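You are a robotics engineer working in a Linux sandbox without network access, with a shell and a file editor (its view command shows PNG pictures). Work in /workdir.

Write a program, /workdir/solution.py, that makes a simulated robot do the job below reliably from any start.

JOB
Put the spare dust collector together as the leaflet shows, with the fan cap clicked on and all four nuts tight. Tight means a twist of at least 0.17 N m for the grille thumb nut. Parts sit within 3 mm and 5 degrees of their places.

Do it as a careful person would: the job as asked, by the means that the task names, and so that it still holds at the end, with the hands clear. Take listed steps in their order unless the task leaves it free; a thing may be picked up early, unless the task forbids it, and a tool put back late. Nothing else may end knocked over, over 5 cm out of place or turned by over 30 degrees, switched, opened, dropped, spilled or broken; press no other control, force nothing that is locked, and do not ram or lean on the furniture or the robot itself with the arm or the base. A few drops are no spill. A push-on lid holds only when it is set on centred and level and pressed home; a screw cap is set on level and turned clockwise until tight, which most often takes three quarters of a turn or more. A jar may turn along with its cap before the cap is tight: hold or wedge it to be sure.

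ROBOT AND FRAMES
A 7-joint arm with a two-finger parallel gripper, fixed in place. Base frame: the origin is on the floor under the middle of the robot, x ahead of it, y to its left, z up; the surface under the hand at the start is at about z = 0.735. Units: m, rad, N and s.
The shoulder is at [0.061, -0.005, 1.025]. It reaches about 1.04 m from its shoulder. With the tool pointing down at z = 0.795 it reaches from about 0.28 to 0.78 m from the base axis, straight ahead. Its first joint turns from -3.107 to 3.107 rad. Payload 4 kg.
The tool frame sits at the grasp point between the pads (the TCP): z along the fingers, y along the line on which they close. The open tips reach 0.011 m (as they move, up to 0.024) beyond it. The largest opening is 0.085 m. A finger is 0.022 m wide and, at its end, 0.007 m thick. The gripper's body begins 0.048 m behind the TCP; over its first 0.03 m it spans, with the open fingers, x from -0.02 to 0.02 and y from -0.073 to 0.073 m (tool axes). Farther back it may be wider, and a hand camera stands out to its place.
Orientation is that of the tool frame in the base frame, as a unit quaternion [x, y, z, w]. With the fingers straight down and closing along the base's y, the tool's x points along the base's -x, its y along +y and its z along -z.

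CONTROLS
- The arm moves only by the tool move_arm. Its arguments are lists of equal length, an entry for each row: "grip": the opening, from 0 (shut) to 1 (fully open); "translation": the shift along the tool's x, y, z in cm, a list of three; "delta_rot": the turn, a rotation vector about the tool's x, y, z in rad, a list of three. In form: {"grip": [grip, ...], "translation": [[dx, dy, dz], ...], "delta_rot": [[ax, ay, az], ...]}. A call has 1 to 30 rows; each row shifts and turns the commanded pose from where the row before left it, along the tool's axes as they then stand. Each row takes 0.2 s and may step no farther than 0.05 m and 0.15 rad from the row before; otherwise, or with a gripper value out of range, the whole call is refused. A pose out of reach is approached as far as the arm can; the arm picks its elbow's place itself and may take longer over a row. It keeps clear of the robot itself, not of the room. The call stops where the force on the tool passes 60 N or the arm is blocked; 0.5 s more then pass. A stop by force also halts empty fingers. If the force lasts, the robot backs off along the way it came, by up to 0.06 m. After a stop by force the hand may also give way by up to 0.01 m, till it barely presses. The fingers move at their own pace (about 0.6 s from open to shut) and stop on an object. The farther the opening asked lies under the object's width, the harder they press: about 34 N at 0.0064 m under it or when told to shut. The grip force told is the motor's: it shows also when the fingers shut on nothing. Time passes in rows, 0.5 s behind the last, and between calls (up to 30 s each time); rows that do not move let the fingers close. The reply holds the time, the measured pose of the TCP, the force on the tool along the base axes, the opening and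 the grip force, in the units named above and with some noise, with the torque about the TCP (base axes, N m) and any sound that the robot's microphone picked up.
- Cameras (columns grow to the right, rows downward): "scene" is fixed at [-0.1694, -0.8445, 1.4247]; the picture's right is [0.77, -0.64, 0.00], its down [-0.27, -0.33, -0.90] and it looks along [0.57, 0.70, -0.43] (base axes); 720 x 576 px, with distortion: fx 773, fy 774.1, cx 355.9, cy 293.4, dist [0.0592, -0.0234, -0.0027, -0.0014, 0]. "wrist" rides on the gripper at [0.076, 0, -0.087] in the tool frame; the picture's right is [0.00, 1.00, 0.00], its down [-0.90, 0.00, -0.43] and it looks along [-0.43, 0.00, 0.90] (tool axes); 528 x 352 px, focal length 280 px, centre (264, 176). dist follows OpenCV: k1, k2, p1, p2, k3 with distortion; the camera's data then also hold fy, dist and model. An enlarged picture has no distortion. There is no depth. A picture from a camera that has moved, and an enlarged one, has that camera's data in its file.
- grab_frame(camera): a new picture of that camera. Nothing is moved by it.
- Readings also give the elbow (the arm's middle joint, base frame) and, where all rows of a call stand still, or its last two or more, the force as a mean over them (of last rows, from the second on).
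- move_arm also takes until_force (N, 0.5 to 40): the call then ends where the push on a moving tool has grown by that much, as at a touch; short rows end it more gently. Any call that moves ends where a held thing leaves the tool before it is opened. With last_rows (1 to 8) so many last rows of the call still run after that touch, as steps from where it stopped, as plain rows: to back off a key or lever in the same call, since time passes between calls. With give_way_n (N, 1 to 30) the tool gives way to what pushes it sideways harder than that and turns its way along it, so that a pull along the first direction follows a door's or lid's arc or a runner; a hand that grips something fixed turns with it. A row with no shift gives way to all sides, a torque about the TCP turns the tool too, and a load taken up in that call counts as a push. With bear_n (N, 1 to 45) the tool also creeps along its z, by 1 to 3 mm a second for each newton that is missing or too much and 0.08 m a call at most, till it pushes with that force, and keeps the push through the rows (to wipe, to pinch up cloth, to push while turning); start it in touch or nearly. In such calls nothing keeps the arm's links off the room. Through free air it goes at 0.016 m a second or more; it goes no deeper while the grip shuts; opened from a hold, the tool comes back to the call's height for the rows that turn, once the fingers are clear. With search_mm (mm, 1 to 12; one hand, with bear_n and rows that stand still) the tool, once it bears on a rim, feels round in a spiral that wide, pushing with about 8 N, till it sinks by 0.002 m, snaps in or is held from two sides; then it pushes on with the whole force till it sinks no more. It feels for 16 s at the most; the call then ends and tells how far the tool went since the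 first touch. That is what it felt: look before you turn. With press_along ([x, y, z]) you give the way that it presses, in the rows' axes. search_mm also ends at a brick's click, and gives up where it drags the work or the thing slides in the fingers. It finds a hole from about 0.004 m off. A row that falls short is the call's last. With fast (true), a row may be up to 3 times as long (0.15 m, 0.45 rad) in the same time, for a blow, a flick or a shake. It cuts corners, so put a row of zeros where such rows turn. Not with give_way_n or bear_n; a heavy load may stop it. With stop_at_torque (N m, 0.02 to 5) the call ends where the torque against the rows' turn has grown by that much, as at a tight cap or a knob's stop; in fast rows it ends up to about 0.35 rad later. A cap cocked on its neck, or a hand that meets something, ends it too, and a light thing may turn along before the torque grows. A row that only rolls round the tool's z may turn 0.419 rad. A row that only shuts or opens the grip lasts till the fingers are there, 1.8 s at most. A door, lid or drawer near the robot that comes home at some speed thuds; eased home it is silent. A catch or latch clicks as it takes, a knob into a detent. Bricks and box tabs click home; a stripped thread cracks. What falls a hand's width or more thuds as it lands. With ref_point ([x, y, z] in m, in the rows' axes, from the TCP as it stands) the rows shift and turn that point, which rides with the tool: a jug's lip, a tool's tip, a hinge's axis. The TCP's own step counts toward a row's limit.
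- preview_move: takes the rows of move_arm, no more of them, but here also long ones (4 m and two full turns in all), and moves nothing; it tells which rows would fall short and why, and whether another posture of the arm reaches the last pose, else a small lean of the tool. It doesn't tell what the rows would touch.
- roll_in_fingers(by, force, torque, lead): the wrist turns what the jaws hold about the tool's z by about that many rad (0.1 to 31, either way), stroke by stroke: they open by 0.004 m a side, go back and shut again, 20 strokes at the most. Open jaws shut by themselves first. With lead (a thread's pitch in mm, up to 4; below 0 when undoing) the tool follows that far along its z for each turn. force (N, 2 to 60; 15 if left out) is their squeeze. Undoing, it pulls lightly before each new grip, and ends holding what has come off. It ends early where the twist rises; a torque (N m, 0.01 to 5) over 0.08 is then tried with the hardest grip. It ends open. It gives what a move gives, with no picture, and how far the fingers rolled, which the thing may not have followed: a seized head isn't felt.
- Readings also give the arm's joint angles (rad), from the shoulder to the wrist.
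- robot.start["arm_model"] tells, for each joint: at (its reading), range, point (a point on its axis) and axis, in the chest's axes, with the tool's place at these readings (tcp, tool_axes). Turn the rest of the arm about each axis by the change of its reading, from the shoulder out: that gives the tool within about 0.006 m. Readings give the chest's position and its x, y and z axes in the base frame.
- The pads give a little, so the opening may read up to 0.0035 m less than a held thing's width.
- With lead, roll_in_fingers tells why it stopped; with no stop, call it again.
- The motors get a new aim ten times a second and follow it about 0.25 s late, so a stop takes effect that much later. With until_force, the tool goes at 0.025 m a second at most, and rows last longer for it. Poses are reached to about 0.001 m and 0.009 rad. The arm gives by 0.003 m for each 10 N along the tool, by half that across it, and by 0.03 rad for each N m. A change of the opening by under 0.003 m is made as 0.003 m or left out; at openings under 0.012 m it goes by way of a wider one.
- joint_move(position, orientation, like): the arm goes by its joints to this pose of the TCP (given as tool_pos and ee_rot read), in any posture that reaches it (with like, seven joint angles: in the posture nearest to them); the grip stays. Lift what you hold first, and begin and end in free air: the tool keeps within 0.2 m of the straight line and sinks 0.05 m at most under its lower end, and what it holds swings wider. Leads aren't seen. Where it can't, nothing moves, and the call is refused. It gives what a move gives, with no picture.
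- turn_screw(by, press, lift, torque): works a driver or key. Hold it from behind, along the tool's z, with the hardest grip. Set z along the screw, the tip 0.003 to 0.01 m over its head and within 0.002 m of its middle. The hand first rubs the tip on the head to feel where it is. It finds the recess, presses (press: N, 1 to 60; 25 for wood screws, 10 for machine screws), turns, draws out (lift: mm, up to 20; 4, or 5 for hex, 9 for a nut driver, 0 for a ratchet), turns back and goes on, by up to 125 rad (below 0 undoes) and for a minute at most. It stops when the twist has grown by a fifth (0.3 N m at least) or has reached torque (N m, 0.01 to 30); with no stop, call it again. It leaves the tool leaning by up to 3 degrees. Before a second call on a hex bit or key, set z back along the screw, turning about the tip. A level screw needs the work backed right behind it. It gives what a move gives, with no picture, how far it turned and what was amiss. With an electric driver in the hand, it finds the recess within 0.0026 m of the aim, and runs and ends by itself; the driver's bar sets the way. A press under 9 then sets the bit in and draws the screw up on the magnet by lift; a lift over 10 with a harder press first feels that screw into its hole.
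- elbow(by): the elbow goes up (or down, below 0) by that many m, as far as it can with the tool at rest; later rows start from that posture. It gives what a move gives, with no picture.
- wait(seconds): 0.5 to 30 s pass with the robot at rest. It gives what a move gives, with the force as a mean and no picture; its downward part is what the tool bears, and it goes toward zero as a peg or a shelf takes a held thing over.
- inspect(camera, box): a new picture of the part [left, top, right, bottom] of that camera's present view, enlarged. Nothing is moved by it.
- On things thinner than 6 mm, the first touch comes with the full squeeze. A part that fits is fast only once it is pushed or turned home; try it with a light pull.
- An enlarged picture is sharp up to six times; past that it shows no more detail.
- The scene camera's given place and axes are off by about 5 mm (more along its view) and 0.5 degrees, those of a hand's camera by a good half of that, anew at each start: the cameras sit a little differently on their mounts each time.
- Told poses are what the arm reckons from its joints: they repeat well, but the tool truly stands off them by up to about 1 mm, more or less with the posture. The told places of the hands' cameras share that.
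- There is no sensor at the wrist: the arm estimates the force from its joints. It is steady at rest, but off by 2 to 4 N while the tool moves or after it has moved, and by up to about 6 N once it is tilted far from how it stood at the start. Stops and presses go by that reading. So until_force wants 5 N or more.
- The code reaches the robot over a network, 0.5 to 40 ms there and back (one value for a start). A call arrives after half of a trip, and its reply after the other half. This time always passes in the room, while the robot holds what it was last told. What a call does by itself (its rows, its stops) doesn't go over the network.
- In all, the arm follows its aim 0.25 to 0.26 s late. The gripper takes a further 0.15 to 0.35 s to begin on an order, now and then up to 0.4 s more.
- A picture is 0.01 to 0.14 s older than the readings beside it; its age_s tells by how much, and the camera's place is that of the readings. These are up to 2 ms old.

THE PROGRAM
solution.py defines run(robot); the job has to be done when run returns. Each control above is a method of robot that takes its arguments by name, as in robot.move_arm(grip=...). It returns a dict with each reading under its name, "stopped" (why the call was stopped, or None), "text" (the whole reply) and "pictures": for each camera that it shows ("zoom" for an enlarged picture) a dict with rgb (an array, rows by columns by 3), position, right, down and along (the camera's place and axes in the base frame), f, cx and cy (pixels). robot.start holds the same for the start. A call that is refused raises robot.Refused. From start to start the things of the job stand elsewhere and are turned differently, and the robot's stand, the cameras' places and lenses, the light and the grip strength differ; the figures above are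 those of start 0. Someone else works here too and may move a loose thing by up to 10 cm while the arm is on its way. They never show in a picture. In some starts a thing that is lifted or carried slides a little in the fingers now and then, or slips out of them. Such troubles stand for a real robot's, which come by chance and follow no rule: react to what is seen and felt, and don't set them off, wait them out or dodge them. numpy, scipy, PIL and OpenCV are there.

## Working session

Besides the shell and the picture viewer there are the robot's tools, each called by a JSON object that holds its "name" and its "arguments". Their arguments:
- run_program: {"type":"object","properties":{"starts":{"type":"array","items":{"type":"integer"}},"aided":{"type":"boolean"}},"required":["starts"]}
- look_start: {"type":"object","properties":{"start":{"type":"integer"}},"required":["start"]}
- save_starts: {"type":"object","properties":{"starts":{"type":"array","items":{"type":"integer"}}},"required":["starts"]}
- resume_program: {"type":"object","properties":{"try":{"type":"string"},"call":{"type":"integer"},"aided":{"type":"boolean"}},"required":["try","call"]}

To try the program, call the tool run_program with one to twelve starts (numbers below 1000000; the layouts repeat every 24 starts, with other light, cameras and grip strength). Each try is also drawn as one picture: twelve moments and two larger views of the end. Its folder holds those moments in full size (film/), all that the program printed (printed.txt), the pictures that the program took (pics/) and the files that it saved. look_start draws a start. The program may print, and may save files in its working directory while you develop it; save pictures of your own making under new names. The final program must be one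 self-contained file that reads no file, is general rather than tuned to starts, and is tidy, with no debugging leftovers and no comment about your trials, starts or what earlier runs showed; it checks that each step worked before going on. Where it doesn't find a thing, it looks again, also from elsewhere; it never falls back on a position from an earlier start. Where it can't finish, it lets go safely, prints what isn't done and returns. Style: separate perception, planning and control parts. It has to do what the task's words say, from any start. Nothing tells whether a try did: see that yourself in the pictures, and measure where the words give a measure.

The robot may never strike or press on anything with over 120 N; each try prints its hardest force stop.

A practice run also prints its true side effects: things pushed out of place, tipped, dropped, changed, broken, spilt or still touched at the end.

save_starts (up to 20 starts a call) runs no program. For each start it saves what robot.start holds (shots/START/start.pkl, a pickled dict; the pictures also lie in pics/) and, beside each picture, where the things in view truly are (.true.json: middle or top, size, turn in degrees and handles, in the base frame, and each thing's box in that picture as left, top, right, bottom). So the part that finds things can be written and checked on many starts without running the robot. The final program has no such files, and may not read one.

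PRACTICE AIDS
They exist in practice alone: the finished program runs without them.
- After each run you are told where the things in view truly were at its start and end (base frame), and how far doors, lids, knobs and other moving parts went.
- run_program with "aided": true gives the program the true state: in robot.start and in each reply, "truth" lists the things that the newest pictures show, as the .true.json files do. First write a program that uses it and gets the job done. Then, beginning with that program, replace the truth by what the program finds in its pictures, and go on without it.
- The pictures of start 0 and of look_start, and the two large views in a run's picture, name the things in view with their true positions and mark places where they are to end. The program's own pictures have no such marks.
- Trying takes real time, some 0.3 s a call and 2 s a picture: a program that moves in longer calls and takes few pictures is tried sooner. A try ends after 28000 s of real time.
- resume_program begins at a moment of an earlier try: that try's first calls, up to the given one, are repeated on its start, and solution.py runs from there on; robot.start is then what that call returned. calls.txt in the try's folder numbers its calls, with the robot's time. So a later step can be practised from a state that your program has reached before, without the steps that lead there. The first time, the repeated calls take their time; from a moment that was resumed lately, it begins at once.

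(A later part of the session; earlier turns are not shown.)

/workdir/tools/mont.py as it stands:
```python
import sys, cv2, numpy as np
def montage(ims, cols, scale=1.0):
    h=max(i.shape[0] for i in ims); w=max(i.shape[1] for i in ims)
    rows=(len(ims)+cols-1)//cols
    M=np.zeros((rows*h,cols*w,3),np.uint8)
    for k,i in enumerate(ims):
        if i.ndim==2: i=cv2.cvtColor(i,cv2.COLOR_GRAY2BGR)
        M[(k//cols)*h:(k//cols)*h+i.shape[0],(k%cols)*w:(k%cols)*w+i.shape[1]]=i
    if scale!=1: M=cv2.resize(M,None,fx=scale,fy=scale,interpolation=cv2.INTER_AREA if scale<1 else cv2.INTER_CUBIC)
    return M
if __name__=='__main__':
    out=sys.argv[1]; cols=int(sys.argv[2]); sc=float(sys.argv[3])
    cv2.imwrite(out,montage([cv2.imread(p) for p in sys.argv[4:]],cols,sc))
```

{"name": "run_program", "arguments": {"starts": [19], "aided": true}}

```text
start 19: the program ran to its end; ended at 474 s after 279 calls; force stops 0; side effects: none; picture: runs/007_start19/film.png
truly, at the start (base frame, m): dust collector housing middle [0.623, 0.065, 0.784], turned 2.0 degrees; fan motor middle [0.383, 0.267, 0.757], turned -81.0 degrees; fan wheel middle [0.639, 0.284, 0.747], turned -56.0 degrees; spacer sleeve middle [0.709, -0.134, 0.764], turned 167.0 degrees; spacer sleeve middle [0.769, -0.237, 0.764], turned 39.0 degrees; spacer sleeve middle [0.735, -0.052, 0.76], turned -99.0 degrees; spacer sleeve middle [0.636, -0.223, 0.764], turned 59.0 degrees; filter frame middle [0.695, 0.448, 0.75], turned -90.0 degrees; pleated filter middle [0.419, 0.374, 0.743], turned 4.0 degrees; pleated filter middle [0.553, -0.365, 0.747], turned 0.0 degrees; slotted grille middle [0.695, -0.348, 0.756], turned -90.0 degrees; wrist rest middle [0.763, 0.282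, 0.751], turned -90.0 degrees; fan cap middle [0.517, 0.23, 0.744], turned -50.0 degrees; grille thumb nut middle [0.576, -0.203, 0.746], turned -89.0 degrees; grille thumb nut middle [0.546, -0.086, 0.742], turned 57.0 degrees; grille thumb nut middle [0.44, -0.339, 0.742], turned -147.0 degrees
truly, at the end (base frame, m): dust collector housing middle [0.623, 0.065, 0.784], turned 2.0 degrees; fan motor middle [0.383, 0.267, 0.757], turned -81.0 degrees; fan wheel middle [0.639, 0.284, 0.747], turned -56.0 degrees; spacer sleeve middle [0.709, -0.134, 0.764], turned 167.0 degrees; spacer sleeve middle [0.769, -0.237, 0.764], turned 39.0 degrees; spacer sleeve middle [0.735, -0.052, 0.76], turned -99.0 degrees; spacer sleeve middle [0.636, -0.223, 0.764], turned 59.0 degrees; filter frame middle [0.695, 0.448, 0.75], turned -90.0 degrees; pleated filter middle [0.419, 0.374, 0.743], turned 4.0 degrees; pleated filter middle [0.553, -0.365, 0.747], turned 0.0 degrees; slotted grille middle [0.695, -0.348, 0.756], turned -90.0 degrees; wrist rest middle [0.763, 0.282, 0.751], turned -90.0 degrees; fan cap middle [0.517, 0.23, 0.744], turned -50.0 degrees; grille thumb nut middle [0.576, -0.203, 0.746], turned -89.0 degrees; grille thumb nut middle [0.546, -0.086, 0.742], turned 57.0 degrees; grille thumb nut middle [0.44, -0.339, 0.742], turned -147.0 degrees
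.84  0.    1.01 -0.    1.3   1.47] 0.0 t 421.2
zoom [200, 77, 325, 161] (352, 528, 3) 1171.3
jmove [ 0.662 -0.175  0.901] err [-0.2  0.   0.4] [ 0.0016  0.0016 -0.0022] q [-0.063  1.056  0.019  0.7    0.433  1.606  1.112] ik [-0.07  1.06  0.    0.7   0.45  1.6   1.1 ] 0.0 t 424.3
zoom [202, 78, 327, 161] (352, 528, 3) 1180.6
jmove [ 0.64  -0.206  0.911] err [-0.5 -0.1 -0.1] [-0.0012  0.0016  0.0016] q [-0.332  0.84   0.026  1.005 -0.019  1.299 -1.471] ik [-0.34  0.84  0.    1.   -0.    1.3  -1.48] 0.0 t 433.6
zoom [201, 79, 325, 162] (352, 528, 3) 1185.4
jmove [ 0.622 -0.276  0.901] err [ 0.2 -0.4  0.2] [ 0.003  -0.0005 -0.0007] q [-0.679  1.047 -0.003  0.724 -0.452  1.59  -1.11 ] ik [-0.68  1.04  0.    0.73 -0.45  1.59 -1.11] 0.0 t 436.8
zoom [202, 78, 326, 161] (352, 528, 3) 1185.4
refused slotted grille -0.15 it found no way there; nothing moved
jmove [ 0.666 -0.351  0.94 ] err [ 0.3  0.1 -0.1] [ 0.0034  0.003  -0.0056] q [-0.576  0.934 -0.037  0.738 -0.054  1.311  2.712] ik [-0.56  0.93  0.    0.75 -0.09  1.3   2.73] 0.0 t 449.6
zoom [96, 8, 431, 232] (352, 528, 3) 439.2
jmove [ 0.651 -0.279  0.923] err [0.4 0.1 0.2] [ 0.0009 -0.0004  0.0022] q [-0.305  0.674 -0.017  1.426  0.511  0.714  2.1  ] ik [-0.29  0.67  0.    1.43  0.5   0.71  2.11] 0.0 t 453.2
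zoom [95, 8, 431, 231] (352, 528, 3) 439.2
refused slotted grille 0.0 it found no way there; nothing moved
jmove [ 0.642 -0.328  0.933] err [-0.  -0.2  0.4] [-0.0002 -0.0019 -0.002 ] q [-0.513  0.733  0.009  1.19  -0.016  0.918  1.464] ik [-0.52  0.73  0.    1.19 -0.01  0.92  1.46] 0.0 t 456.9
zoom [95, 8, 431, 231] (352, 528, 3) 439.2
refused slotted grille 0.5 it found no way there; nothing moved
jmove [ 0.7   -0.258  0.918] err [-0.2  0.5  0.2] [-0.0019  0.001   0.0016] q [-0.147  1.007  0.01   0.777  0.548  1.361  0.902] ik [-0.15  1.01  0.    0.77  0.55  1.37  0.9 ] 0.0 t 460.5
zoom [96, 8, 431, 231] (352, 528, 3) 440.5
refused slotted grille 0.0 it found no way there; nothing moved
jmove [ 0.65  -0.314  0.933] err [-0.  -0.2  0.2] [ 0.0018 -0.004   0.0008] q [-0.476  0.731  0.031  1.192 -0.03   0.916 -1.447] ik [-0.49  0.73  0.    1.19  0.    0.92 -1.47] 0.0 t 469.1
zoom [96, 7, 432, 231] (352, 528, 3) 439.2
refused slotted grille 0.5 it found no way there; nothing moved
jmove [ 0.62  -0.4    0.918] err [-0.1 -0.  -0.5] [-0.0009  0.0044 -0.0051] q [-0.859  0.998 -0.005  0.798 -0.553  1.347 -0.908] ik [-0.86  1.    0.    0.8  -0.56  1.35 -0.9 ] 0.0 t 472.6
zoom [95, 9, 431, 233] (352, 528, 3) 439.2
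```

```bash
cd /workdir; ls runs/007_start19; grep "^mv" runs/007_start19/printed.txt | cut -c1-170
```

```text
calls.txt
film
film.png
pics
printed.txt
solution.py
views.pkl
mv [ 0.  0. 20.] 2 0 err [-0.3  0.1  0.4] [ 2. -5.  2.] [ 0.237  0.593 -0.023  1.452  0.014  1.091  1.981] [1.1, -0.5, 0.5]
mv [  0.   0. -20.] 2 0 err [-0.3 -0.1  0.3] [ 0. -4.  2.] [ 0.236  0.618 -0.026  1.48   0.017  1.04   1.979] [0.2, 1.1, 2.0]
mv [ 0.  0. 20.] 2 0 err [-0.4 -0.1  0.3] [ 0. -4.  2.] [ 0.234  0.595 -0.03   1.452  0.019  1.091  1.977] [-1.0, 1.1, 0.2]
mv [  0.   0. -20.] 2 0 err [-0.2  0.3  0.3] [ 0. -4.  2.] [ 0.232  0.62  -0.031  1.478  0.021  1.04   1.976] [0.0, -0.1, 1.7]
mv [ 0.  0. 20.] 2 0 err [-0.1  0.1  0.5] [ 2. -5.  2.] [ 0.23   0.595 -0.035  1.45   0.023  1.091  1.974] [-1.1, 1.0, 1.5]
mv [  0.   0. -20.] 2 0 err [ 0.   0.3 -0.3] [-1. -2.  2.] [ 0.229  0.621 -0.038  1.478  0.026  1.04   1.97 ] [1.3, 1.0, -0.4]
mv [ 0.  0. 20.] 10 0 err [0.3 0.1 0.2] [ 1. -3.  2.] [ 0.244  0.595 -0.014  1.45   0.009  1.091  1.986] [0.2, 1.0, 0.2]
mv [  0.   0. -20.] 10 0 err [ 0.1  0.  -0.2] [ 1. -3.  2.] [ 0.241  0.62  -0.017  1.48   0.01   1.04   1.983] [-0.1, 0.4, 1.4]
mv [ 0.  0. 20.] 10 0 err [0.  0.2 0.7] [ 1. -3.  2.] [ 0.239  0.595 -0.021  1.45   0.012  1.093  1.983] [0.4, 0.8, 0.6]
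mv [  0.   0. -20.] 10 0 err [ 0.2  0.1 -0.6] [ 1. -3.  2.] [ 0.237  0.62  -0.023  1.48   0.016  1.038  1.979] [-1.2, 0.3, 0.8]
mv [0.3 0.  0. ] 1 0 err [-0.1  0.1 -0.1] [ 1. -3.  2.] [ 0.237  0.62  -0.023  1.48   0.016  1.038  1.979] [-1.3, 0.3, 0.8]
mv [0.3 0.  0. ] 1 0 err [-0.4  0.1 -0.1] [ 1. -3.  2.] [ 0.237  0.62  -0.023  1.48   0.016  1.038  1.979] [-1.2, 0.2, 0.9]
mv [0.3 0.  0. ] 1 0 err [-0.7  0.1 -0.2] [ 1. -3.  2.] [ 0.237  0.62  -0.023  1.48   0.016  1.038  1.979] [-1.2, 0.2, 0.8]
mv [0.3 0.  0. ] 1 0 err [ 0.2 -0.5 -0.2] [ 1. -3.  2.] [ 0.236  0.621 -0.023  1.475  0.016  1.042  1.981] [0.2, -0.1, 0.7]
mv [0.3 0.  0. ] 1 0 err [-0.1 -0.4 -0.1] [ 1. -3.  2.] [ 0.236  0.621 -0.023  1.475  0.016  1.042  1.981] [0.1, -0.1, 0.8]
mv [0.3 0.  0. ] 1 0 err [-0.3 -0.4 -0.1] [ 1. -3.  2.] [ 0.236  0.621 -0.023  1.475  0.016  1.042  1.981] [0.1, -0.1, 0.7]
mv [0.3 0.  0. ] 1 0 err [-0.7 -0.4 -0.1] [ 1. -3.  2.] [ 0.236  0.621 -0.023  1.475  0.016  1.042  1.981] [0.2, 0.0, 0.8]
mv [0.3 0.  0. ] 1 0 err [-0.1  0.2 -0.2] [ 1. -3.  2.] [ 0.237  0.625 -0.024  1.471  0.016  1.044  1.981] [0.0, -0.6, 0.6]
mv [0.  0.3 0. ] 1 0 err [ 0.  -0.1 -0.1] [ 1. -3.  2.] [ 0.237  0.623 -0.024  1.471  0.016  1.044  1.981] [0.0, -0.5, 0.6]
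mv [0.  0.3 0. ] 1 0 err [ 0.  -0.4 -0.1] [ 1. -3.  2.] [ 0.237  0.623 -0.024  1.471  0.016  1.044  1.981] [0.0, -0.6, 0.6]
mv [0.  0.3 0. ] 1 0 err [ 0.  -0.7 -0.1] [ 1. -3.  2.] [ 0.237  0.623 -0.024  1.471  0.016  1.044  1.981] [0.0, -0.6, 0.7]
mv [0.  0.3 0. ] 1 0 err [ 0.  -1.  -0.1] [ 1. -3.  2.] [ 0.237  0.623 -0.024  1.471  0.016  1.044  1.981] [-0.1, -0.5, 0.6]
mv [0.  0.3 0. ] 1 0 err [-0.7 -0.4 -0.4] [ 1. -3.  2.] [ 0.239  0.623 -0.024  1.471  0.016  1.042  1.979] [1.2, -1.1, -0.2]
mv [0.  0.3 0. ] 1 0 err [ 0.2 -0.4 -0.3] [ 1. -3.  2.] [ 0.239  0.625 -0.024  1.468  0.016  1.045  1.977] [0.6, -1.3, 1.2]
mv [0.  0.3 0. ] 1 0 err [ 0.2 -0.7 -0.3] [ 1. -3.  2.] [ 0.239  0.625 -0.024  1.468  0.016  1.045  1.977] [0.5, -1.4, 1.2]
mv [0.  0.3 0. ] 1 0 err [ 0.3 -1.  -0.3] [ 1. -3.  2.] [ 0.239  0.625 -0.024  1.468  0.016  1.045  1.977] [0.5, -1.3, 1.3]
mv [ 0.  0. -1.] 1 0 err [-0.3  0.2 -0.3] [ 1. -3.  2.] [ 0.241  0.627 -0.024  1.471  0.016  1.042  1.976] [0.0, 0.4, 2.2]
mv [ 0.  0. -1.] 1 0 err [-0.1 -0.2 -0.4] [ 1. -3.  2.] [ 0.241  0.627 -0.024  1.473  0.016  1.038  1.976] [0.5, 0.6, 1.2]
mv [ 0.  0. -1.] 1 0 err [-0.2 -0.1 -0.4] [ 1. -3.  2.] [ 0.241  0.628 -0.024  1.473  0.017  1.035  1.976] [0.4, -0.8, 1.6]
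mv [ 0.  0. -1.] 1 0 err [-0.3 -0.1  0.5] [ 1. -3.  2.] [ 0.241  0.628 -0.024  1.475  0.017  1.035  1.976] [0.5, -0.8, 1.6]
mv [ 0.  0. -1.] 1 0 err [-0.2 -0.2 -0.5] [ 1. -3.  2.] [ 0.241  0.632 -0.024  1.477  0.017  1.031  1.976] [0.8, 0.8, 1.1]
mv [ 0.  0. -1.] 1 0 err [-0.2 -0.2 -0.2] [ 1. -3.  2.] [ 0.241  0.632 -0.024  1.477  0.017  1.028  1.976] [1.3, 0.9, 1.0]
mv [ 0.  0. -1.] 1 0 err [-0.3 -0.3  0.5] [ 1. -3.  2.] [ 0.241  0.632 -0.024  1.478  0.017  1.028  1.976] [0.9, 0.8, 1.7]
mv [ 0.  0. -1.] 1 0 err [-0.2 -0.1  0.4] [ 1. -3.  2.] [ 0.239  0.634 -0.024  1.48   0.017  1.025  1.976] [0.6, 0.4, 2.8]
mv [0. 0. 0.] 1 5 err [-0.1 -0.1  0.5] [ 1. -3.  2.] [ 0.239  0.634 -0.024  1.48   0.017  1.025  1.976] [0.5, 0.5, 2.7]
mv [0. 0. 0.] 1 5 err [-0.1 -0.1  0.5] [ 1. -3.  2.] [ 0.239  0.634 -0.024  1.48   0.017  1.025  1.976] [0.5, 0.4, 2.8]
mv [0. 0. 0.] 1 5 err [-0.1 -0.1  0.5] [ 1. -3.  2.] [ 0.239  0.634 -0.024  1.48   0.017  1.025  1.976] [0.6, 0.4, 2.8]
```

```bash
cd /workdir; cat > src/a_head.py <<'E'
"""Assembles the spare dust collector in the order of its leaflet.

Sections: geometry, part models, perception, planning, control, the job.
Lengths are in metres unless they are multiplied by MM; angles are in radians.
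"""
import math

import cv2
import numpy as np
from scipy.spatial.transform import Rotation

MM = 0.001
UP = np.array([0.0, 0.0, 1.0])


# =============================================================================
# Geometry
# =============================================================================

def turn(vector):
    """Rotation matrix of a rotation vector."""
    return cv2.Rodrigues(np.asarray(vector, float))[0]


def turn_of(matrix):
    """Rotation vector of a rotation matrix."""
    return Rotation.from_matrix(matrix).as_rotvec()


def yawed(angle):
    return turn([0.0, 0.0, angle])


def unit(vectors):
    vectors = np.asarray(vectors, float)
    return vectors / np.maximum(np.linalg.norm(vectors, axis=-1, keepdims=True), 1e-12)


def norm(vector):
    return float(np.linalg.norm(vector))


def wrap(angle, period=2 * math.pi):
    return (angle + period / 2) % period - period / 2


def turn_between(a, b):
    """The smallest rotation that takes direction a to direction b."""
    axis = np.cross(a, b)
    if norm(axis) < 1e-9 and np.dot(a, b) < 0:
        return turn(math.pi * unit(np.cross(a, [0.6, 0.8, 0.0])))
    return turn(unit(axis) * math.atan2(norm(axis), np.dot(a, b)))


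class Pose:
    """A rigid placement: rotation R and position p."""

    def __init__(self, p=(0.0, 0.0, 0.0), R=None):
        self.p = np.array(p, float)
        self.R = np.eye(3) if R is None else np.array(R, float)

    @staticmethod
    def flat(x, y, z, yaw=0.0):
        return Pose((x, y, z), yawed(yaw))

    def __matmul__(self, other):
        return Pose(self.p + self.R @ other.p, self.R @ other.R)

    def __call__(self, points):
        return np.asarray(points) @ self.R.T + self.p

    def inverse(self):
        return Pose(-self.R.T @ self.p, self.R.T)

    def shifted(self, shift):
        return Pose(self.p + shift, self.R)

    def raised(self, height):
        return self.shifted(height * UP)

    def turned(self, vector, about=None):
        """Turned by a rotation vector about a point, both in the outer frame."""
        about = self.p if about is None else np.asarray(about)
        rotation = turn(vector)
        return Pose(about + rotation @ (self.p - about), rotation @ self.R)

    def toward(self, other, share):
        return Pose(self.p + share * (other.p - self.p),
                    self.R @ turn(share * turn_of(self.R.T @ other.R)))

    @property
    def yaw(self):
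        return math.atan2(self.R[1, 0] - self.R[0, 1], self.R[0, 0] + self.R[1, 1])

    @property
    def tilt(self):
        return math.acos(min(1.0, max(-1.0, self.R[2, 2])))
E
cat > src/b_shapes.py <<'E'


# =============================================================================
# Part models
# =============================================================================

class Block:
    """An upright prism on a rounded rectangle, solid or with a bore (sizes in mm).

    `edges` names the edges that show in pictures: T top, t top of the bore, B bottom,
    b bottom of the bore, S upright outline. `fillet` rounds the top edge.
    """

    def __init__(self, half, radius, heights, at=(0, 0), bore=None, edges="TtBS", fillet=0.0,
                 lobes=None, place=None):
        self.half = np.broadcast_to(np.array(half, float), 2) * MM
        self.radius = radius * MM
        self.low, self.high = heights[0] * MM, heights[1] * MM
        self.bore = None if bore is None else (
            np.broadcast_to(np.array(bore[0], float), 2) * MM, bore[1] * MM)
        self.edges, self.fillet, self.lobes = edges, fillet * MM, lobes
        self.place = place or Pose((at[0] * MM, at[1] * MM, 0.0))

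    @staticmethod
    def disc(radius, heights, at=(0, 0), bore=None, **options):
        return Block(radius, radius, heights, at, bore and (bore, bore), **options)

    @staticmethod
    def outline(half, radius, step):
        """Points and outward normals round a rounded rectangle."""
        points, normals = [], []
        for k, sign in enumerate(((1, 1), (-1, 1), (-1, -1), (1, -1))):
            centre = (half - radius) * sign
            count = int(round(radius * math.pi / 2 / step + 0.25))
            if half.max() - radius < 1e-5:
                count = max(count, 5)
            angles = (k + (np.arange(count) + 0.5) / max(count, 1)) * math.pi / 2
            arc = np.c_[np.cos(angles), np.sin(angles)]
            points.append(centre + radius * arc)
            normals.append(arc)
            out = np.array([(0, 1), (-1, 0), (0, -1), (1, 0)][k], float)
            length = 2 * (half - radius)[k % 2]
            count = int(round(length / step))
            run = (np.arange(count) + 0.5)[:, None] / max(count, 1) * length
            points.append(centre + radius * out + run * np.array([-out[1], out[0]]))
            normals.append(np.tile(out, (count, 1)))
        return np.vstack(points), np.vstack(normals)

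    def rim(self, step):
        if self.lobes is None:
            return self.outline(self.half, self.radius, step)
        count, depth = self.lobes[0], self.lobes[1] * MM
        angles = np.arange(6 * count) * math.pi / (3 * count)
        radial = np.c_[np.cos(angles), np.sin(angles)]
        reach = self.radius - depth * (1 - np.cos(count * angles)) / 2
        slope = depth * count * np.sin(count * angles) / 2 / reach
        return radial * reach[:, None], unit(radial + slope[:, None] * radial[:, ::-1] * (-1, 1))

    def samples(self, eye, step):
        """Edge points as seen from `eye`: rows of point, tangent and the way out of the solid."""
        eye = self.place.inverse()(eye)
        rows = []

        def ring(points, normals, height, upward, fillet=0.0):
            point = np.c_[points, np.full(len(points), height)]
            out = np.c_[normals, np.zeros(len(points))]
            tangent = np.cross(UP, out)
            if fillet:
                point -= fillet * (out + UP)
                side = unit(np.cross(tangent, point - eye))
                side *= np.sign(side @ UP + (side * out).sum(1))[:, None]
                point += fillet * side
                keep = (side[:, 2] > -0.05) & ((side * out).sum(1) > -0.05)
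                rows.append(np.hstack([point, tangent, side])[keep])
            else:
                across = out if upward == 0 else out + upward * UP
                rows.append(np.hstack([point, tangent, across]))

        if "T" in self.edges:
            ring(*self.rim(step), self.high, 0, self.fillet)
        if "B" in self.edges:
            ring(*self.rim(step), self.low, -1)
        if self.bore is not None:
            points, normals = self.outline(*self.bore, step)
            if "t" in self.edges:
                ring(points, -normals, self.high, 0)
            if "b" in self.edges:
                ring(points, -normals, self.low, 0)
        if "S" in self.edges:
            top = self.high - self.fillet
            count = max(2, int(round((top - self.low) / step)))
            heights = self.low + (np.arange(count) + 0.5) / count * (top - self.low)
            radius = self.radius - (0 if self.lobes is None else 0.15 * self.lobes[1] * MM)
            for sign in ((1, 1), (-1, 1), (-1, -1), (1, -1)):
                centre = (self.half - self.radius) * sign
                away = eye[:2] - centre
                if norm(away) < max(radius * 1.05, 0.12 * abs(eye[2] - top)):
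                    continue
                for side in (-1, 1):
                    angle = math.atan2(away[1], away[0]) + side * math.acos(radius / norm(away))
                    out = np.array([math.cos(angle), math.sin(angle)])
                    if (out * sign).min() >= 0:
                        line = np.tile(np.r_[centre + radius * out, 0, UP, out, 0], (count, 1))
                        line[:, 2] = heights
                        rows.append(line)
        rows = np.vstack(rows) if rows else np.zeros((0, 9))
        return np.hstack([self.place(rows[:, :3]), rows[:, 3:6] @ self.place.R.T,
                          rows[:, 6:] @ self.place.R.T])

    @staticmethod
    def depth(points, half, radius):
        """Signed distance of plane points from a rounded rectangle."""
        q = np.abs(points) - (half - radius)
        outside = np.hypot(np.maximum(q[..., 0], 0), np.maximum(q[..., 1], 0))
        return outside + np.minimum(np.maximum(q[..., 0], q[..., 1]), 0) - radius

    def hides(self, points, eye, margin):
        """Which points lie behind the block; a margin grows it (or shrinks it, below 0)."""
        local = self.place.inverse()
        points, eye = local(points), local(eye)
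        if margin < 0:
            margin -= 0.3 * self.fillet
        high = np.r_[self.half, self.high] + margin
        low = np.r_[-self.half, self.low] - margin
        ray = eye - points
        ray[np.abs(ray) < 1e-9] = 1e-9
        a, b = (low - points) / ray, (high - points) / ray
        enter = np.maximum(np.minimum(a, b).max(1), 0)
        leave = np.minimum(np.maximum(a, b).min(1), 1)
        hidden = enter < leave
        index = np.flatnonzero(hidden)
        if len(index):
            shares = enter[index, None] + (leave - enter)[index, None] * np.linspace(0.002, 0.998, 14)
            path = points[index, None, :2] + shares[..., None] * ray[index, None, :2]
            if self.lobes is not None and margin < 0:
                margin -= self.lobes[1] * MM
            inside = self.depth(path, self.half, self.radius) < margin
            if self.bore is not None:
                inside &= self.depth(path, *self.bore) > -margin
            hidden[index] = inside.any(1)
        return hidden
E
cat > tools/fitdims.py <<'E'
import sys,pickle,json,os
sys.path.insert(0,'/workdir/tools')
from mont import montage
exec(open('/workdir/src/a_head.py').read()); exec(open('/workdir/src/b_shapes.py').read())
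np.set_printoptions(suppress=True,linewidth=200,precision=3)
Q=[(1,1),(-1,1),(-1,-1),(1,-1)]
def housing(d): return [Block(d['h'],d['r'],(0,d['top']),bore=(d['hi'],d['ri']),edges='TtBS'),Block(d['hi']+1,d['ri'],(0,d['floor']),edges=''),
   Block(d['hi']+1,d['ri'],(d['floor'],d['floor']+.01),bore=(d['hi'],d['ri']),edges='t'),
   Block(d['so'],d['sr'],(d['floor'],d['st']),bore=(d['si'],d['sri']),edges='TtB')]+[Block.disc(d['rs'],(d['floor'],d['tip']),(a*d['p'],b*d['p']),edges='TS',fillet=1.2) for a,b in Q]
def motor(d): return [Block(d['h'],d['r'],(0,d['top']),fillet=0.8),Block.disc(d['rd'],(d['top'],d['dt']),edges='T'),Block.disc(d['rs'],(d['dt'],d['tip']),fillet=1.2,edges='TS')]
def fan(d): return [Block.disc(d['r'],(d['top']-6,d['top']),bore=d['b'],edges='Tt')]
def cap(d): return [Block.disc(d['r'],(0,d['top']),fillet=d['f'])]
def rest(d): return [Block((d['hx'],d['hy']),d['r'],(0,d['top']),fillet=d['f'])]
def filt(d): return [Block((d['hx'],d['hy']),d['r'],(0,d['top']),bore=((d['ix'],d['iy']),0.5)),Block((d['ix'],d['iy']),0.5,(0,d['top']-2),edges='')]
def nut(d): return [Block.disc(d['r'],(0,d['top']),bore=d['b'],lobes=(12,d['l']))]
def sleeve(d): return [Block.disc(d['r'],(0,d['top']),bore=d['b'])]
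def frame(d):
    B=[Block(d['h'],d['r'],(0,d['top']),bore=(d['hi'],d['ri'])),Block(d['hi']+1,d['ri'],(0,d['floor']),edges=''),Block(d['hi']+1,d['ri'],(d['floor'],d['floor']+.01),bore=(d['hi'],d['ri']),edges='t')]
    B+=[Block.disc(d['rb'],(d['floor'],d['bt']),(a*d['p'],b*d['p']),bore=d['b'],edges='TtS') for a,b in Q]
    B+=[Block((d['px'],d['py']),d['pr'],(d['floor'],d['pt']),(a*d['pc'],0),bore=((d['pix'],d['piy']),1),edges='Tt') for a in (-1,1)]
    B+=[Block((d['fx'],d['fy']),1,(d['floor'],d['ft']),edges='T')]
    B+=[Block((d['wx']+1,d['wy']+1),1,(d['floor'],d['floor']+.01),(a*d['pc'],b*d['wp']),bore=((d['wx'],d['wy']),0.5),edges='t') for a in (-1,1) for b in (-1,0,1)]
    return B
def grille(d):
    B=[Block(d['h'],d['r'],(0,d['top']),edges='T')]
    B+=[Block.disc(d['b']+1,(0,d['top']),(a*d['p'],b*d['p']),bore=d['b'],edges='t') for a,b in Q]
    B+=[Block.disc(d['rk'],(d['top'],d['kt']),edges='TBS',fillet=1)]
    B+=[Block.disc(d['rp'],(d['top'],d['pt']),(a*d['px'],d['py']),edges='TBS',fillet=1) for a in (-1,1)]
    B+=[Block((d['sx']+1,d['sy']+1),1,(0,d['top']),(a*d['sc'],d['s0']+k*d['sp']),bore=((d['sx'],d['sy']),d['sy']*0.95),edges='t') for a in (-1,1) for k in range(9)]
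    return B
M={'dust collector housing':(housing,dict(h=80,r=12,top=54,hi=76.5,ri=9,floor=4,so=24.5,sr=5,st=10,si=21,sri=3,rs=3,tip=99,p=63)),
 'fan motor':(motor,dict(h=20,r=4,top=20,rd=13,dt=20.5,rs=3.5,tip=43)),
 'fan wheel':(fan,dict(r=12,top=17,b=4)),'fan cap':(cap,dict(r=9.5,top=10,f=1)),
 'wrist rest':(rest,dict(hx=42,hy=15,r=9,top=24,f=3)),'pleated filter':(filt,dict(hx=20,hy=48,r=2,top=17,ix=18,iy=46)),
 'grille thumb nut':(nut,dict(r=12.5,top=14,b=3.4,l=1.2)),'spacer sleeve':(sleeve,dict(r=8,top=50,b=3.8)),
 'filter frame':(frame,dict(h=80,r=12,top=23,hi=76.5,ri=9,floor=4,rb=8,bt=23,p=63,b=4,px=23.5,py=51.5,pr=3,pt=9,pc=34,pix=21,piy=49,fx=2,fy=22,ft=21,wx=17,wy=13.5,wp=31)),
 'slotted grille':(grille,dict(h=80,r=12,top=3,b=4,p=63,rk=6,kt=18,rp=3,pt=15,px=22,py=62,sx=18,sy=2,sc=34,s0=-44,sp=10))}
if os.path.exists('/workdir/tools/dims.json'):
    for k,v in json.load(open('/workdir/tools/dims.json')).items(): M[k][1].update(v)
def cam(v,cal,dv=np.zeros(6)):
    z=v['pic']; C=Pose(z['position'],Rotation.from_matrix(np.array([z['right'],z['down'],z['along']]).T).as_matrix())
    return (C@Pose(cal[:3]*MM,turn(cal[3:]*MM)))@Pose(dv[:3]*MM,turn(dv[3:]*MM))
def proj(v,C,P):
    z=v['pic']; q=C.inverse()(P); return np.c_[z['cx']+z['f']*q[:,0]/q[:,2],z['cy']+z['f']*q[:,1]/q[:,2]]+OFF
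OFF=-0.5
def pts(blocks,eye,step): return np.vstack([b.samples(eye,step) for b in blocks])
def vis(blocks,S,eye):
    h=np.zeros(len(S),bool); P=S[:,:3]+unit(eye-S[:,:3])*0.3*MM
    for b in blocks: h|=b.hides(P,eye,-0.12*MM)
    return ~h
def search(v,uv,n,L):
    im=v.setdefault('im',cv2.GaussianBlur(np.sqrt(v['pic']['rgb'].astype(np.float32))*16,(0,0),0.6))
    s=np.arange(-L-1,L+1.01,0.5); t=n[:,::-1]*[-1,1]; pr=0
    for k in (-1.5,0,1.5):
        X=uv[:,None]+s[None,:,None]*n[:,None]+k*t[:,None]
        pr=pr+cv2.remap(im,X[...,0].astype(np.float32),X[...,1].astype(np.float32),cv2.INTER_LINEAR,borderMode=cv2.BORDER_REPLICATE)/3
    g=np.linalg.norm(pr[:,2:]-pr[:,:-2],axis=2); s=s[1:-1]
    pk=(g[:,1:-1]>=g[:,2:])&(g[:,1:-1]>g[:,:-2]); sc=np.where(pk,np.minimum(g[:,1:-1],40)*np.exp(-0.5*(s[1:-1]/(0.6*L))**2),0)
    i=sc.argmax(1)+1; r=np.arange(len(uv)); a,b,c=g[r,i-1],g[r,i],g[r,i+1]
    return s[i]+0.25*(a-c)/np.minimum(a-2*b+c,-1e-6), (sc.max(1)>0)&(b>6)
def fit(name,V,cal,fixed=(),Ls=(14,10,7,5,4,3,3,2),freecal=False,step=None,sv=(0.4,1.0),dyaw=0,tiltfree=False):
    fn,d0=M[name]; keys=[k for k in d0 if k not in fixed]; t=V[0]['truth']
    step=step or max(t['size'])/70
    x=np.r_[t['centre'][0]*1000,t['centre'][1]*1000,t['foot_top_z'][0]*1000+(8 if 'slotted' in name else 0),0,0,np.radians(t['yaw']+dyaw)*1000,[d0[k] for k in keys],cal,np.zeros(6*len(V))]
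    nk=len(keys); x0=x.copy()
    sig=np.r_[5,5,1,[30 if tiltfree else 1]*2,50,[3]*nk,([5]*3+[10]*3 if freecal else [1e-3]*6),np.tile([sv[0]]*3+[sv[1]]*3,len(V))]
    def un(x): return Pose(x[:3]*MM,turn([x[3]*MM,x[4]*MM,0])@yawed(x[5]*MM)),fn({**d0,**dict(zip(keys,x[6:6+nk]))}),x[6+nk:12+nk]
    for it,L in enumerate(Ls):
        J=[];Rr=[];ims=[]
        T,B,c=un(x); pert=[]
        for j in range(12+nk):
            y=x.copy(); y[j]+=1e-3; pert.append(un(y))
        for iv,v in enumerate(V):
            o=12+nk+6*iv; dv=x[o:o+6]; C=cam(v,c,dv); eye=T.inverse()(C.p); S=pts(B,eye,step); ok=vis(B,S,eye)
            uv=proj(v,C,T(S[:,:3])); tg=proj(v,C,T(S[:,:3]+S[:,3:6]*1e-4))-uv; tg=unit(tg); n=tg[:,::-1]*[-1,1]
            ok&=(uv>3).all(1)&(uv<[524,348]).all(1)
            off,good=search(v,uv,n,L); use=ok&good
            Jv=np.zeros((len(S),len(x)))
            for j,(T2,B2,c2) in enumerate(pert):
                S2=pts(B2,eye,step) if 6<=j<6+nk else S
                if len(S2)==len(S): Jv[:,j]=((proj(v,cam(v,c2,dv),T2(S2[:,:3]))-uv)*n).sum(1)/1e-3
            for j in range(6):
                e=dv.copy(); e[j]+=1e-3; Jv[:,o+j]=((proj(v,cam(v,c,e),T(S[:,:3]))-uv)*n).sum(1)/1e-3
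            w=1/np.sqrt(1+(off/(0.3*L))**2)/1.0
            J.append((Jv*w[:,None])[use]); Rr.append((off*w)[use])
            if it==len(Ls)-1:
                im=cv2.resize(v['pic']['rgb'][...,::-1],None,fx=2,fy=2,interpolation=cv2.INTER_CUBIC)
                for p,g,o_ in zip(uv[ok],good[ok],off[ok]): cv2.circle(im,tuple(np.round((p+0.5)*2*8-4).astype(int)),10,(0,200,0) if g and abs(o_)<1 else (0,0,255),-1,cv2.LINE_AA,3)
                ims.append(im)
        J=np.vstack(J); Rr=np.concatenate(Rr); H=J.T@J+np.diag(1/sig**2)
        x=x+np.linalg.solve(H,J.T@Rr+(x0-x)/sig**2)
    sd=np.sqrt(np.diag(np.linalg.inv(H)))
    print(name,'rms',Rr.std().round(2),len(Rr),'pose',x[:6],'truth',t['centre'],t['yaw'],'yaw',np.degrees(x[5]*MM).round(1))
    print('  ',' '.join(f'{k}={a:.2f}({s:.2f})' for k,a,s in zip(keys,x[6:],sd[6:])))
    if freecal: print('  cal',x[6+nk:12+nk],sd[6+nk:12+nk]); print(x[12+nk:].reshape(-1,6))
    d0.update({k:round(float(a),2) for k,a in zip(keys,x[6:])})
    return x[6+nk:12+nk],ims
def save(): json.dump({k:v[1] for k,v in M.items()},open('/workdir/tools/dims.json','w'))
LOG=pickle.load(open('/workdir/runs/007_start19/views.pkl','rb'))
def views(n): return [v for v in LOG if v['name']==n]
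E
cat > /tmp/t.py <<'E'
exec(open('/workdir/tools/fitdims.py').read())
n='dust collector housing'; V=views(n); print(len(V))
cal,ims=fit(n,V,np.zeros(6),fixed=[k for k in M[n][1] if k not in('top','p','st')],freecal=True,Ls=(14,14,10,10,7,5),sv=(0.1,0.2))
cal,ims=fit(n,V,cal,fixed=('h',),freecal=True,Ls=(6,5,4,4,3,3,2,2))
np.save('/workdir/tools/cal19.npy',cal); save()
cv2.imwrite('/workdir/view/m.png',montage([ims[i] for i in (0,1,3,-1)],2,0.9))
E
time python3 /tmp/t.py
```

```text
12
dust collector housing rms 0.69 11494 pose [623.687  65.321 739.589   0.746   0.272  39.954] truth [0.623, 0.065, 0.784] 2.0 yaw 2.3
   top=53.39(0.06) st=9.36(0.09) p=61.09(0.02)
  cal [ 0.935  1.973  3.643 -3.967 -1.644  1.713] [0.189 0.139 0.13  0.326 0.824 0.983]
[[ 0.399  0.871  0.201 -1.094  0.492  0.082]
 [-0.156  0.08  -0.092 -0.012 -0.122 -0.085]
 [ 0.264  0.433  0.186 -0.468  0.319  0.107]
 [ 0.027  0.159 -0.131 -0.439  0.051  0.056]
 [-0.     0.481  0.222 -0.671  0.009  0.015]
 [-0.281 -0.126  0.039  0.232 -0.384 -0.05 ]
 [ 0.082  0.238  0.1   -0.269  0.053  0.049]
 [ 0.196  0.02  -0.137  0.094  0.24   0.026]
 [-0.186 -0.262  0.052  0.364 -0.287 -0.055]
 [-0.621 -1.494 -0.382  1.826 -0.72  -0.157]
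 [ 0.186 -0.333 -0.016  0.391  0.23   0.03 ]
 [ 0.091 -0.066 -0.041  0.047  0.118 -0.018]]
dust collector housing rms 0.28 11027 pose [623.422  65.117 737.649   0.036   0.076  38.38 ] truth [0.623, 0.065, 0.784] 2.0 yaw 2.2
   r=12.00(3.00) top=56.59(0.13) hi=76.47(0.02) ri=9.31(0.14) floor=7.88(0.14) so=24.94(0.02) sr=6.29(0.24) st=9.66(0.15) si=20.71(0.03) sri=3.13(0.27) rs=3.00(0.01) tip=94.90(0.17) p=61.00(0.02)
  cal [ 1.311  3.44   2.808 -3.344 -2.893  3.175] [0.28  0.331 0.415 0.467 1.191 1.428]
[[ 0.211  0.259 -0.198  0.099  0.182  0.016]
 [-0.412 -0.049 -0.401  0.539 -0.547  0.053]
 [ 0.009  0.234  0.137  0.311  0.127  0.243]
 [-0.27  -0.407 -0.094 -0.853 -0.174 -0.076]
 [ 0.117  0.258 -0.167  0.223  0.186  0.356]
 [-0.003 -0.238 -0.269  0.429 -0.445 -0.616]
 [ 0.126  0.171  0.02   0.348 -0.048 -0.008]
 [ 0.065 -0.098 -0.295  0.426  0.146 -0.1  ]
 [-0.139 -0.444 -0.234 -0.086  0.175  0.11 ]
 [ 0.274 -0.392  0.577  0.454  0.473  0.086]
 [ 0.129  0.497  0.16  -1.067  0.172  0.051]
 [-0.106  0.218  0.758 -0.817 -0.259 -0.102]]
real	0m11.635s
user	0m12.283s
sys	0m0.472s
```

View /workdir/view/m.png

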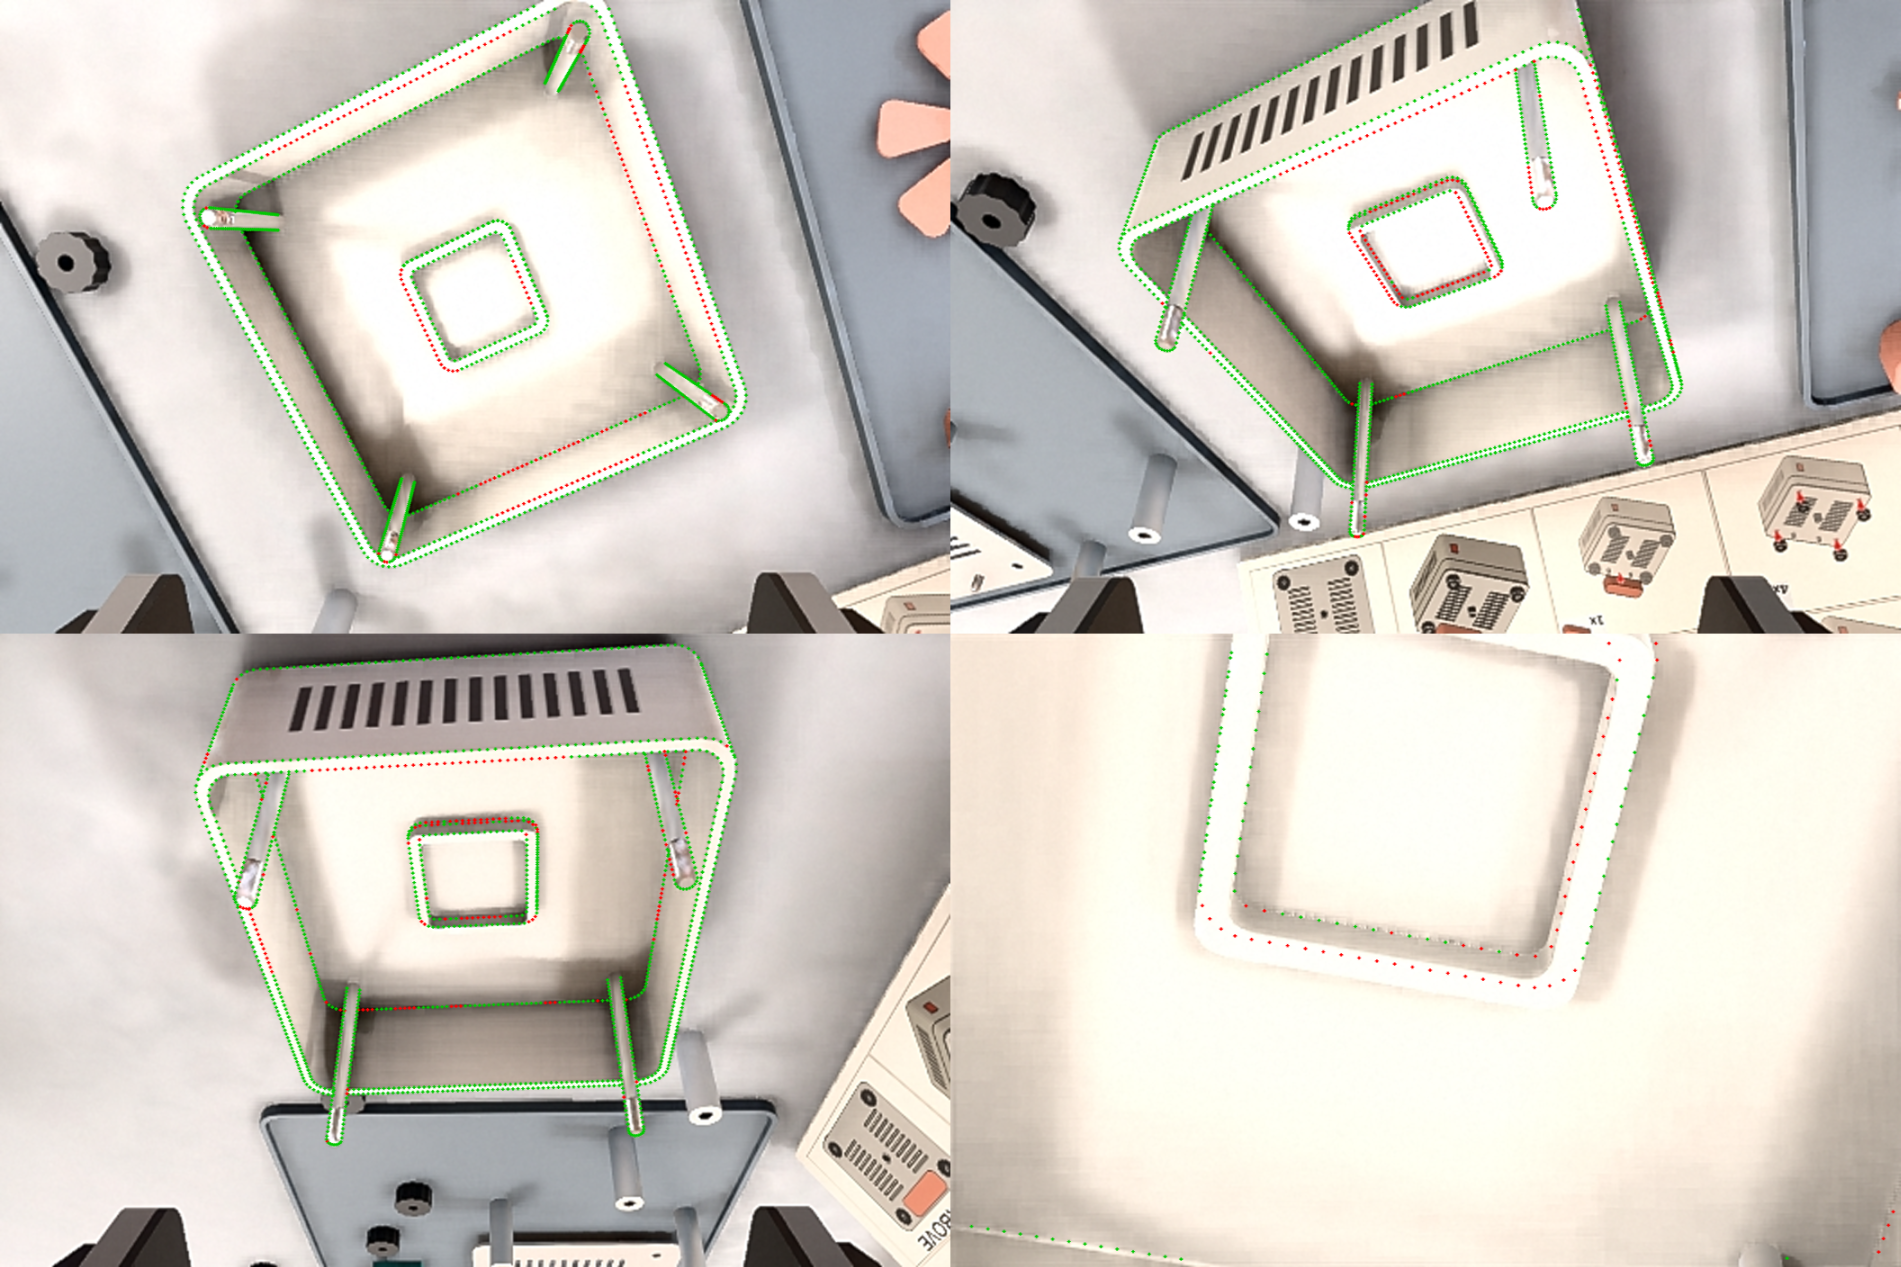

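```bash
cd /workdir; sed -i "s/Block(d\['h'\],d\['r'\],(0,d\['top'\]),bore=(d\['hi'\],d\['ri'\]),edges='TtBS'),Block(d\['hi'\]+1,d\['ri'\],(0,d\['floor'\]),edges='')/Block(d['h'],d['r'],(d['foot'],d['top']),bore=(d['hi'],d['ri']),edges='TtBS'),Block(d['hi']+1,d['ri'],(d['foot'],d['floor']),edges='')/; s/dict(h=80,r=12,top=54,/dict(foot=3,h=80,r=12,top=54,/; s/sig=np.r_\[5,5,1,/sig=np.r_[5,5,ZS,/; s/^OFF=-0.5/OFF=-0.5; ZS=1/" tools/fitdims.py
cat > /tmp/t.py <<'E'
exec(open('/workdir/tools/fitdims.py').read())
n='dust collector housing'; V=views(n); cal=np.load('/workdir/tools/cal19.npy')
M[n][1].update(foot=3,top=60,floor=11,st=17,tip=98.5,r=12.6); ZS=0.01
cal,ims=fit(n,V,cal,fixed=('h',),freecal=True,Ls=(12,10,8,6,5,4,4,3,3,2,2))
np.save('/workdir/tools/cal19.npy',cal); save()
out=[ims[1],ims[-1]]; ZS=1.0
for n in ['fan motor','fan wheel','fan cap','wrist rest','pleated filter','grille thumb nut','spacer sleeve']:
    c,ims=fit(n,views(n),cal,Ls=(20,14,10,7,5,4,3,3,2),fixed=('f',) if n=='fan cap' else ()); out.append(ims[1])
save()
cv2.imwrite('/workdir/view/m.png',montage(out,3,0.6))
E
time python3 /tmp/t.py
```

```text
dust collector housing rms 0.24 10903 pose [623.477  65.141 735.      0.11   -0.22   38.658] truth [0.623, 0.065, 0.784] 2.0 yaw 2.2
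   foot=3.66(0.54) r=12.45(0.12) top=60.09(0.53) hi=76.45(0.02) ri=9.33(0.14) floor=11.36(0.53) so=24.50(0.02) sr=4.91(0.21) st=18.61(0.53) si=20.49(0.02) sri=3.40(0.17) rs=3.00(0.01) tip=98.36(0.53) p=60.98(0.02)
  cal [ 1.234  3.761  2.134 -3.433 -2.519  3.073] [0.281 0.344 0.436 0.468 1.196 1.432]
[[ 0.202  0.106 -0.303 -0.287  0.271 -0.011]
 [-0.395  0.159 -0.099  0.212 -0.556  0.127]
 [ 0.033  0.226  0.094  0.276  0.083  0.185]
 [-0.234 -0.216  0.194 -1.197 -0.285 -0.165]
 [ 0.077  0.264 -0.192  0.175  0.133  0.319]
 [-0.048 -0.057  0.037 -0.026 -0.476 -0.485]
 [ 0.113  0.136 -0.036  0.249 -0.109 -0.012]
 [ 0.076 -0.01  -0.235  0.324  0.056 -0.175]
 [-0.137 -0.337 -0.189 -0.198 -0.012  0.001]
 [ 0.317 -0.166  0.18   0.199  0.573  0.109]
 [-0.06  -0.2    0.315  0.223 -0.014 -0.211]
 [ 0.054  0.097  0.232  0.048  0.339  0.315]]
fan motor rms 0.22 3022 pose [  382.861   267.152   735.549     0.312    -0.481 -1410.684] truth [0.383, 0.267, 0.757] -81.0 yaw -80.8
   h=19.92(0.03) r=5.09(0.05) top=18.75(0.07) rd=14.00(0.02) dt=19.15(0.06) rs=4.00(0.01) tip=41.68(0.10)
fan wheel rms 0.29 449 pose [ 639.323  286.003  738.982    0.117   -0.1   -977.384] truth [0.639, 0.284, 0.747] -56.0 yaw -56.0
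   r=12.88(0.03) top=16.84(1.00) b=4.35(0.03)
fan cap rms 0.26 1851 pose [ 517.254  230.117  739.757    0.251   -0.762 -872.665] truth [0.517, 0.23, 0.744] -50.0 yaw -50.0
   r=9.41(0.02) top=9.45(0.03)
wrist rest rms 0.19 1252 pose [  763.51    282.207   741.154     0.174    -0.201 -1570.687] truth [0.763, 0.282, 0.751] -90.0 yaw -90.0
   hx=42.02(0.07) hy=15.06(0.03) r=9.31(0.09) top=22.38(0.26) f=3.48(0.45)
pleated filter rms 0.39 2766 pose [419.347 373.955 732.105   0.816  -2.629  72.078] truth [0.419, 0.374, 0.743] 4.0 yaw 4.1
   hx=18.80(0.03) hy=46.89(0.07) r=-1.23(0.14) top=16.96(0.06) ix=18.70(0.03) iy=46.82(0.07)
grille thumb nut rms 0.34 1368 pose [  576.259  -203.263   739.25     -0.044     0.308 -1547.924] truth [0.576, -0.203, 0.746] -89.0 yaw -88.7
   r=12.55(0.02) top=13.79(0.04) b=3.38(0.01) l=0.97(0.02)
spacer sleeve rms 0.26 1455 pose [ 636.206 -223.301  739.325   -0.042   -0.208 1029.744] truth [0.636, -0.223, 0.764] 59.0 yaw 59.0
   r=7.95(0.01) top=49.17(0.10) b=3.60(0.02)
real	0m17.371s
user	0m18.056s
sys	0m0.420s
```

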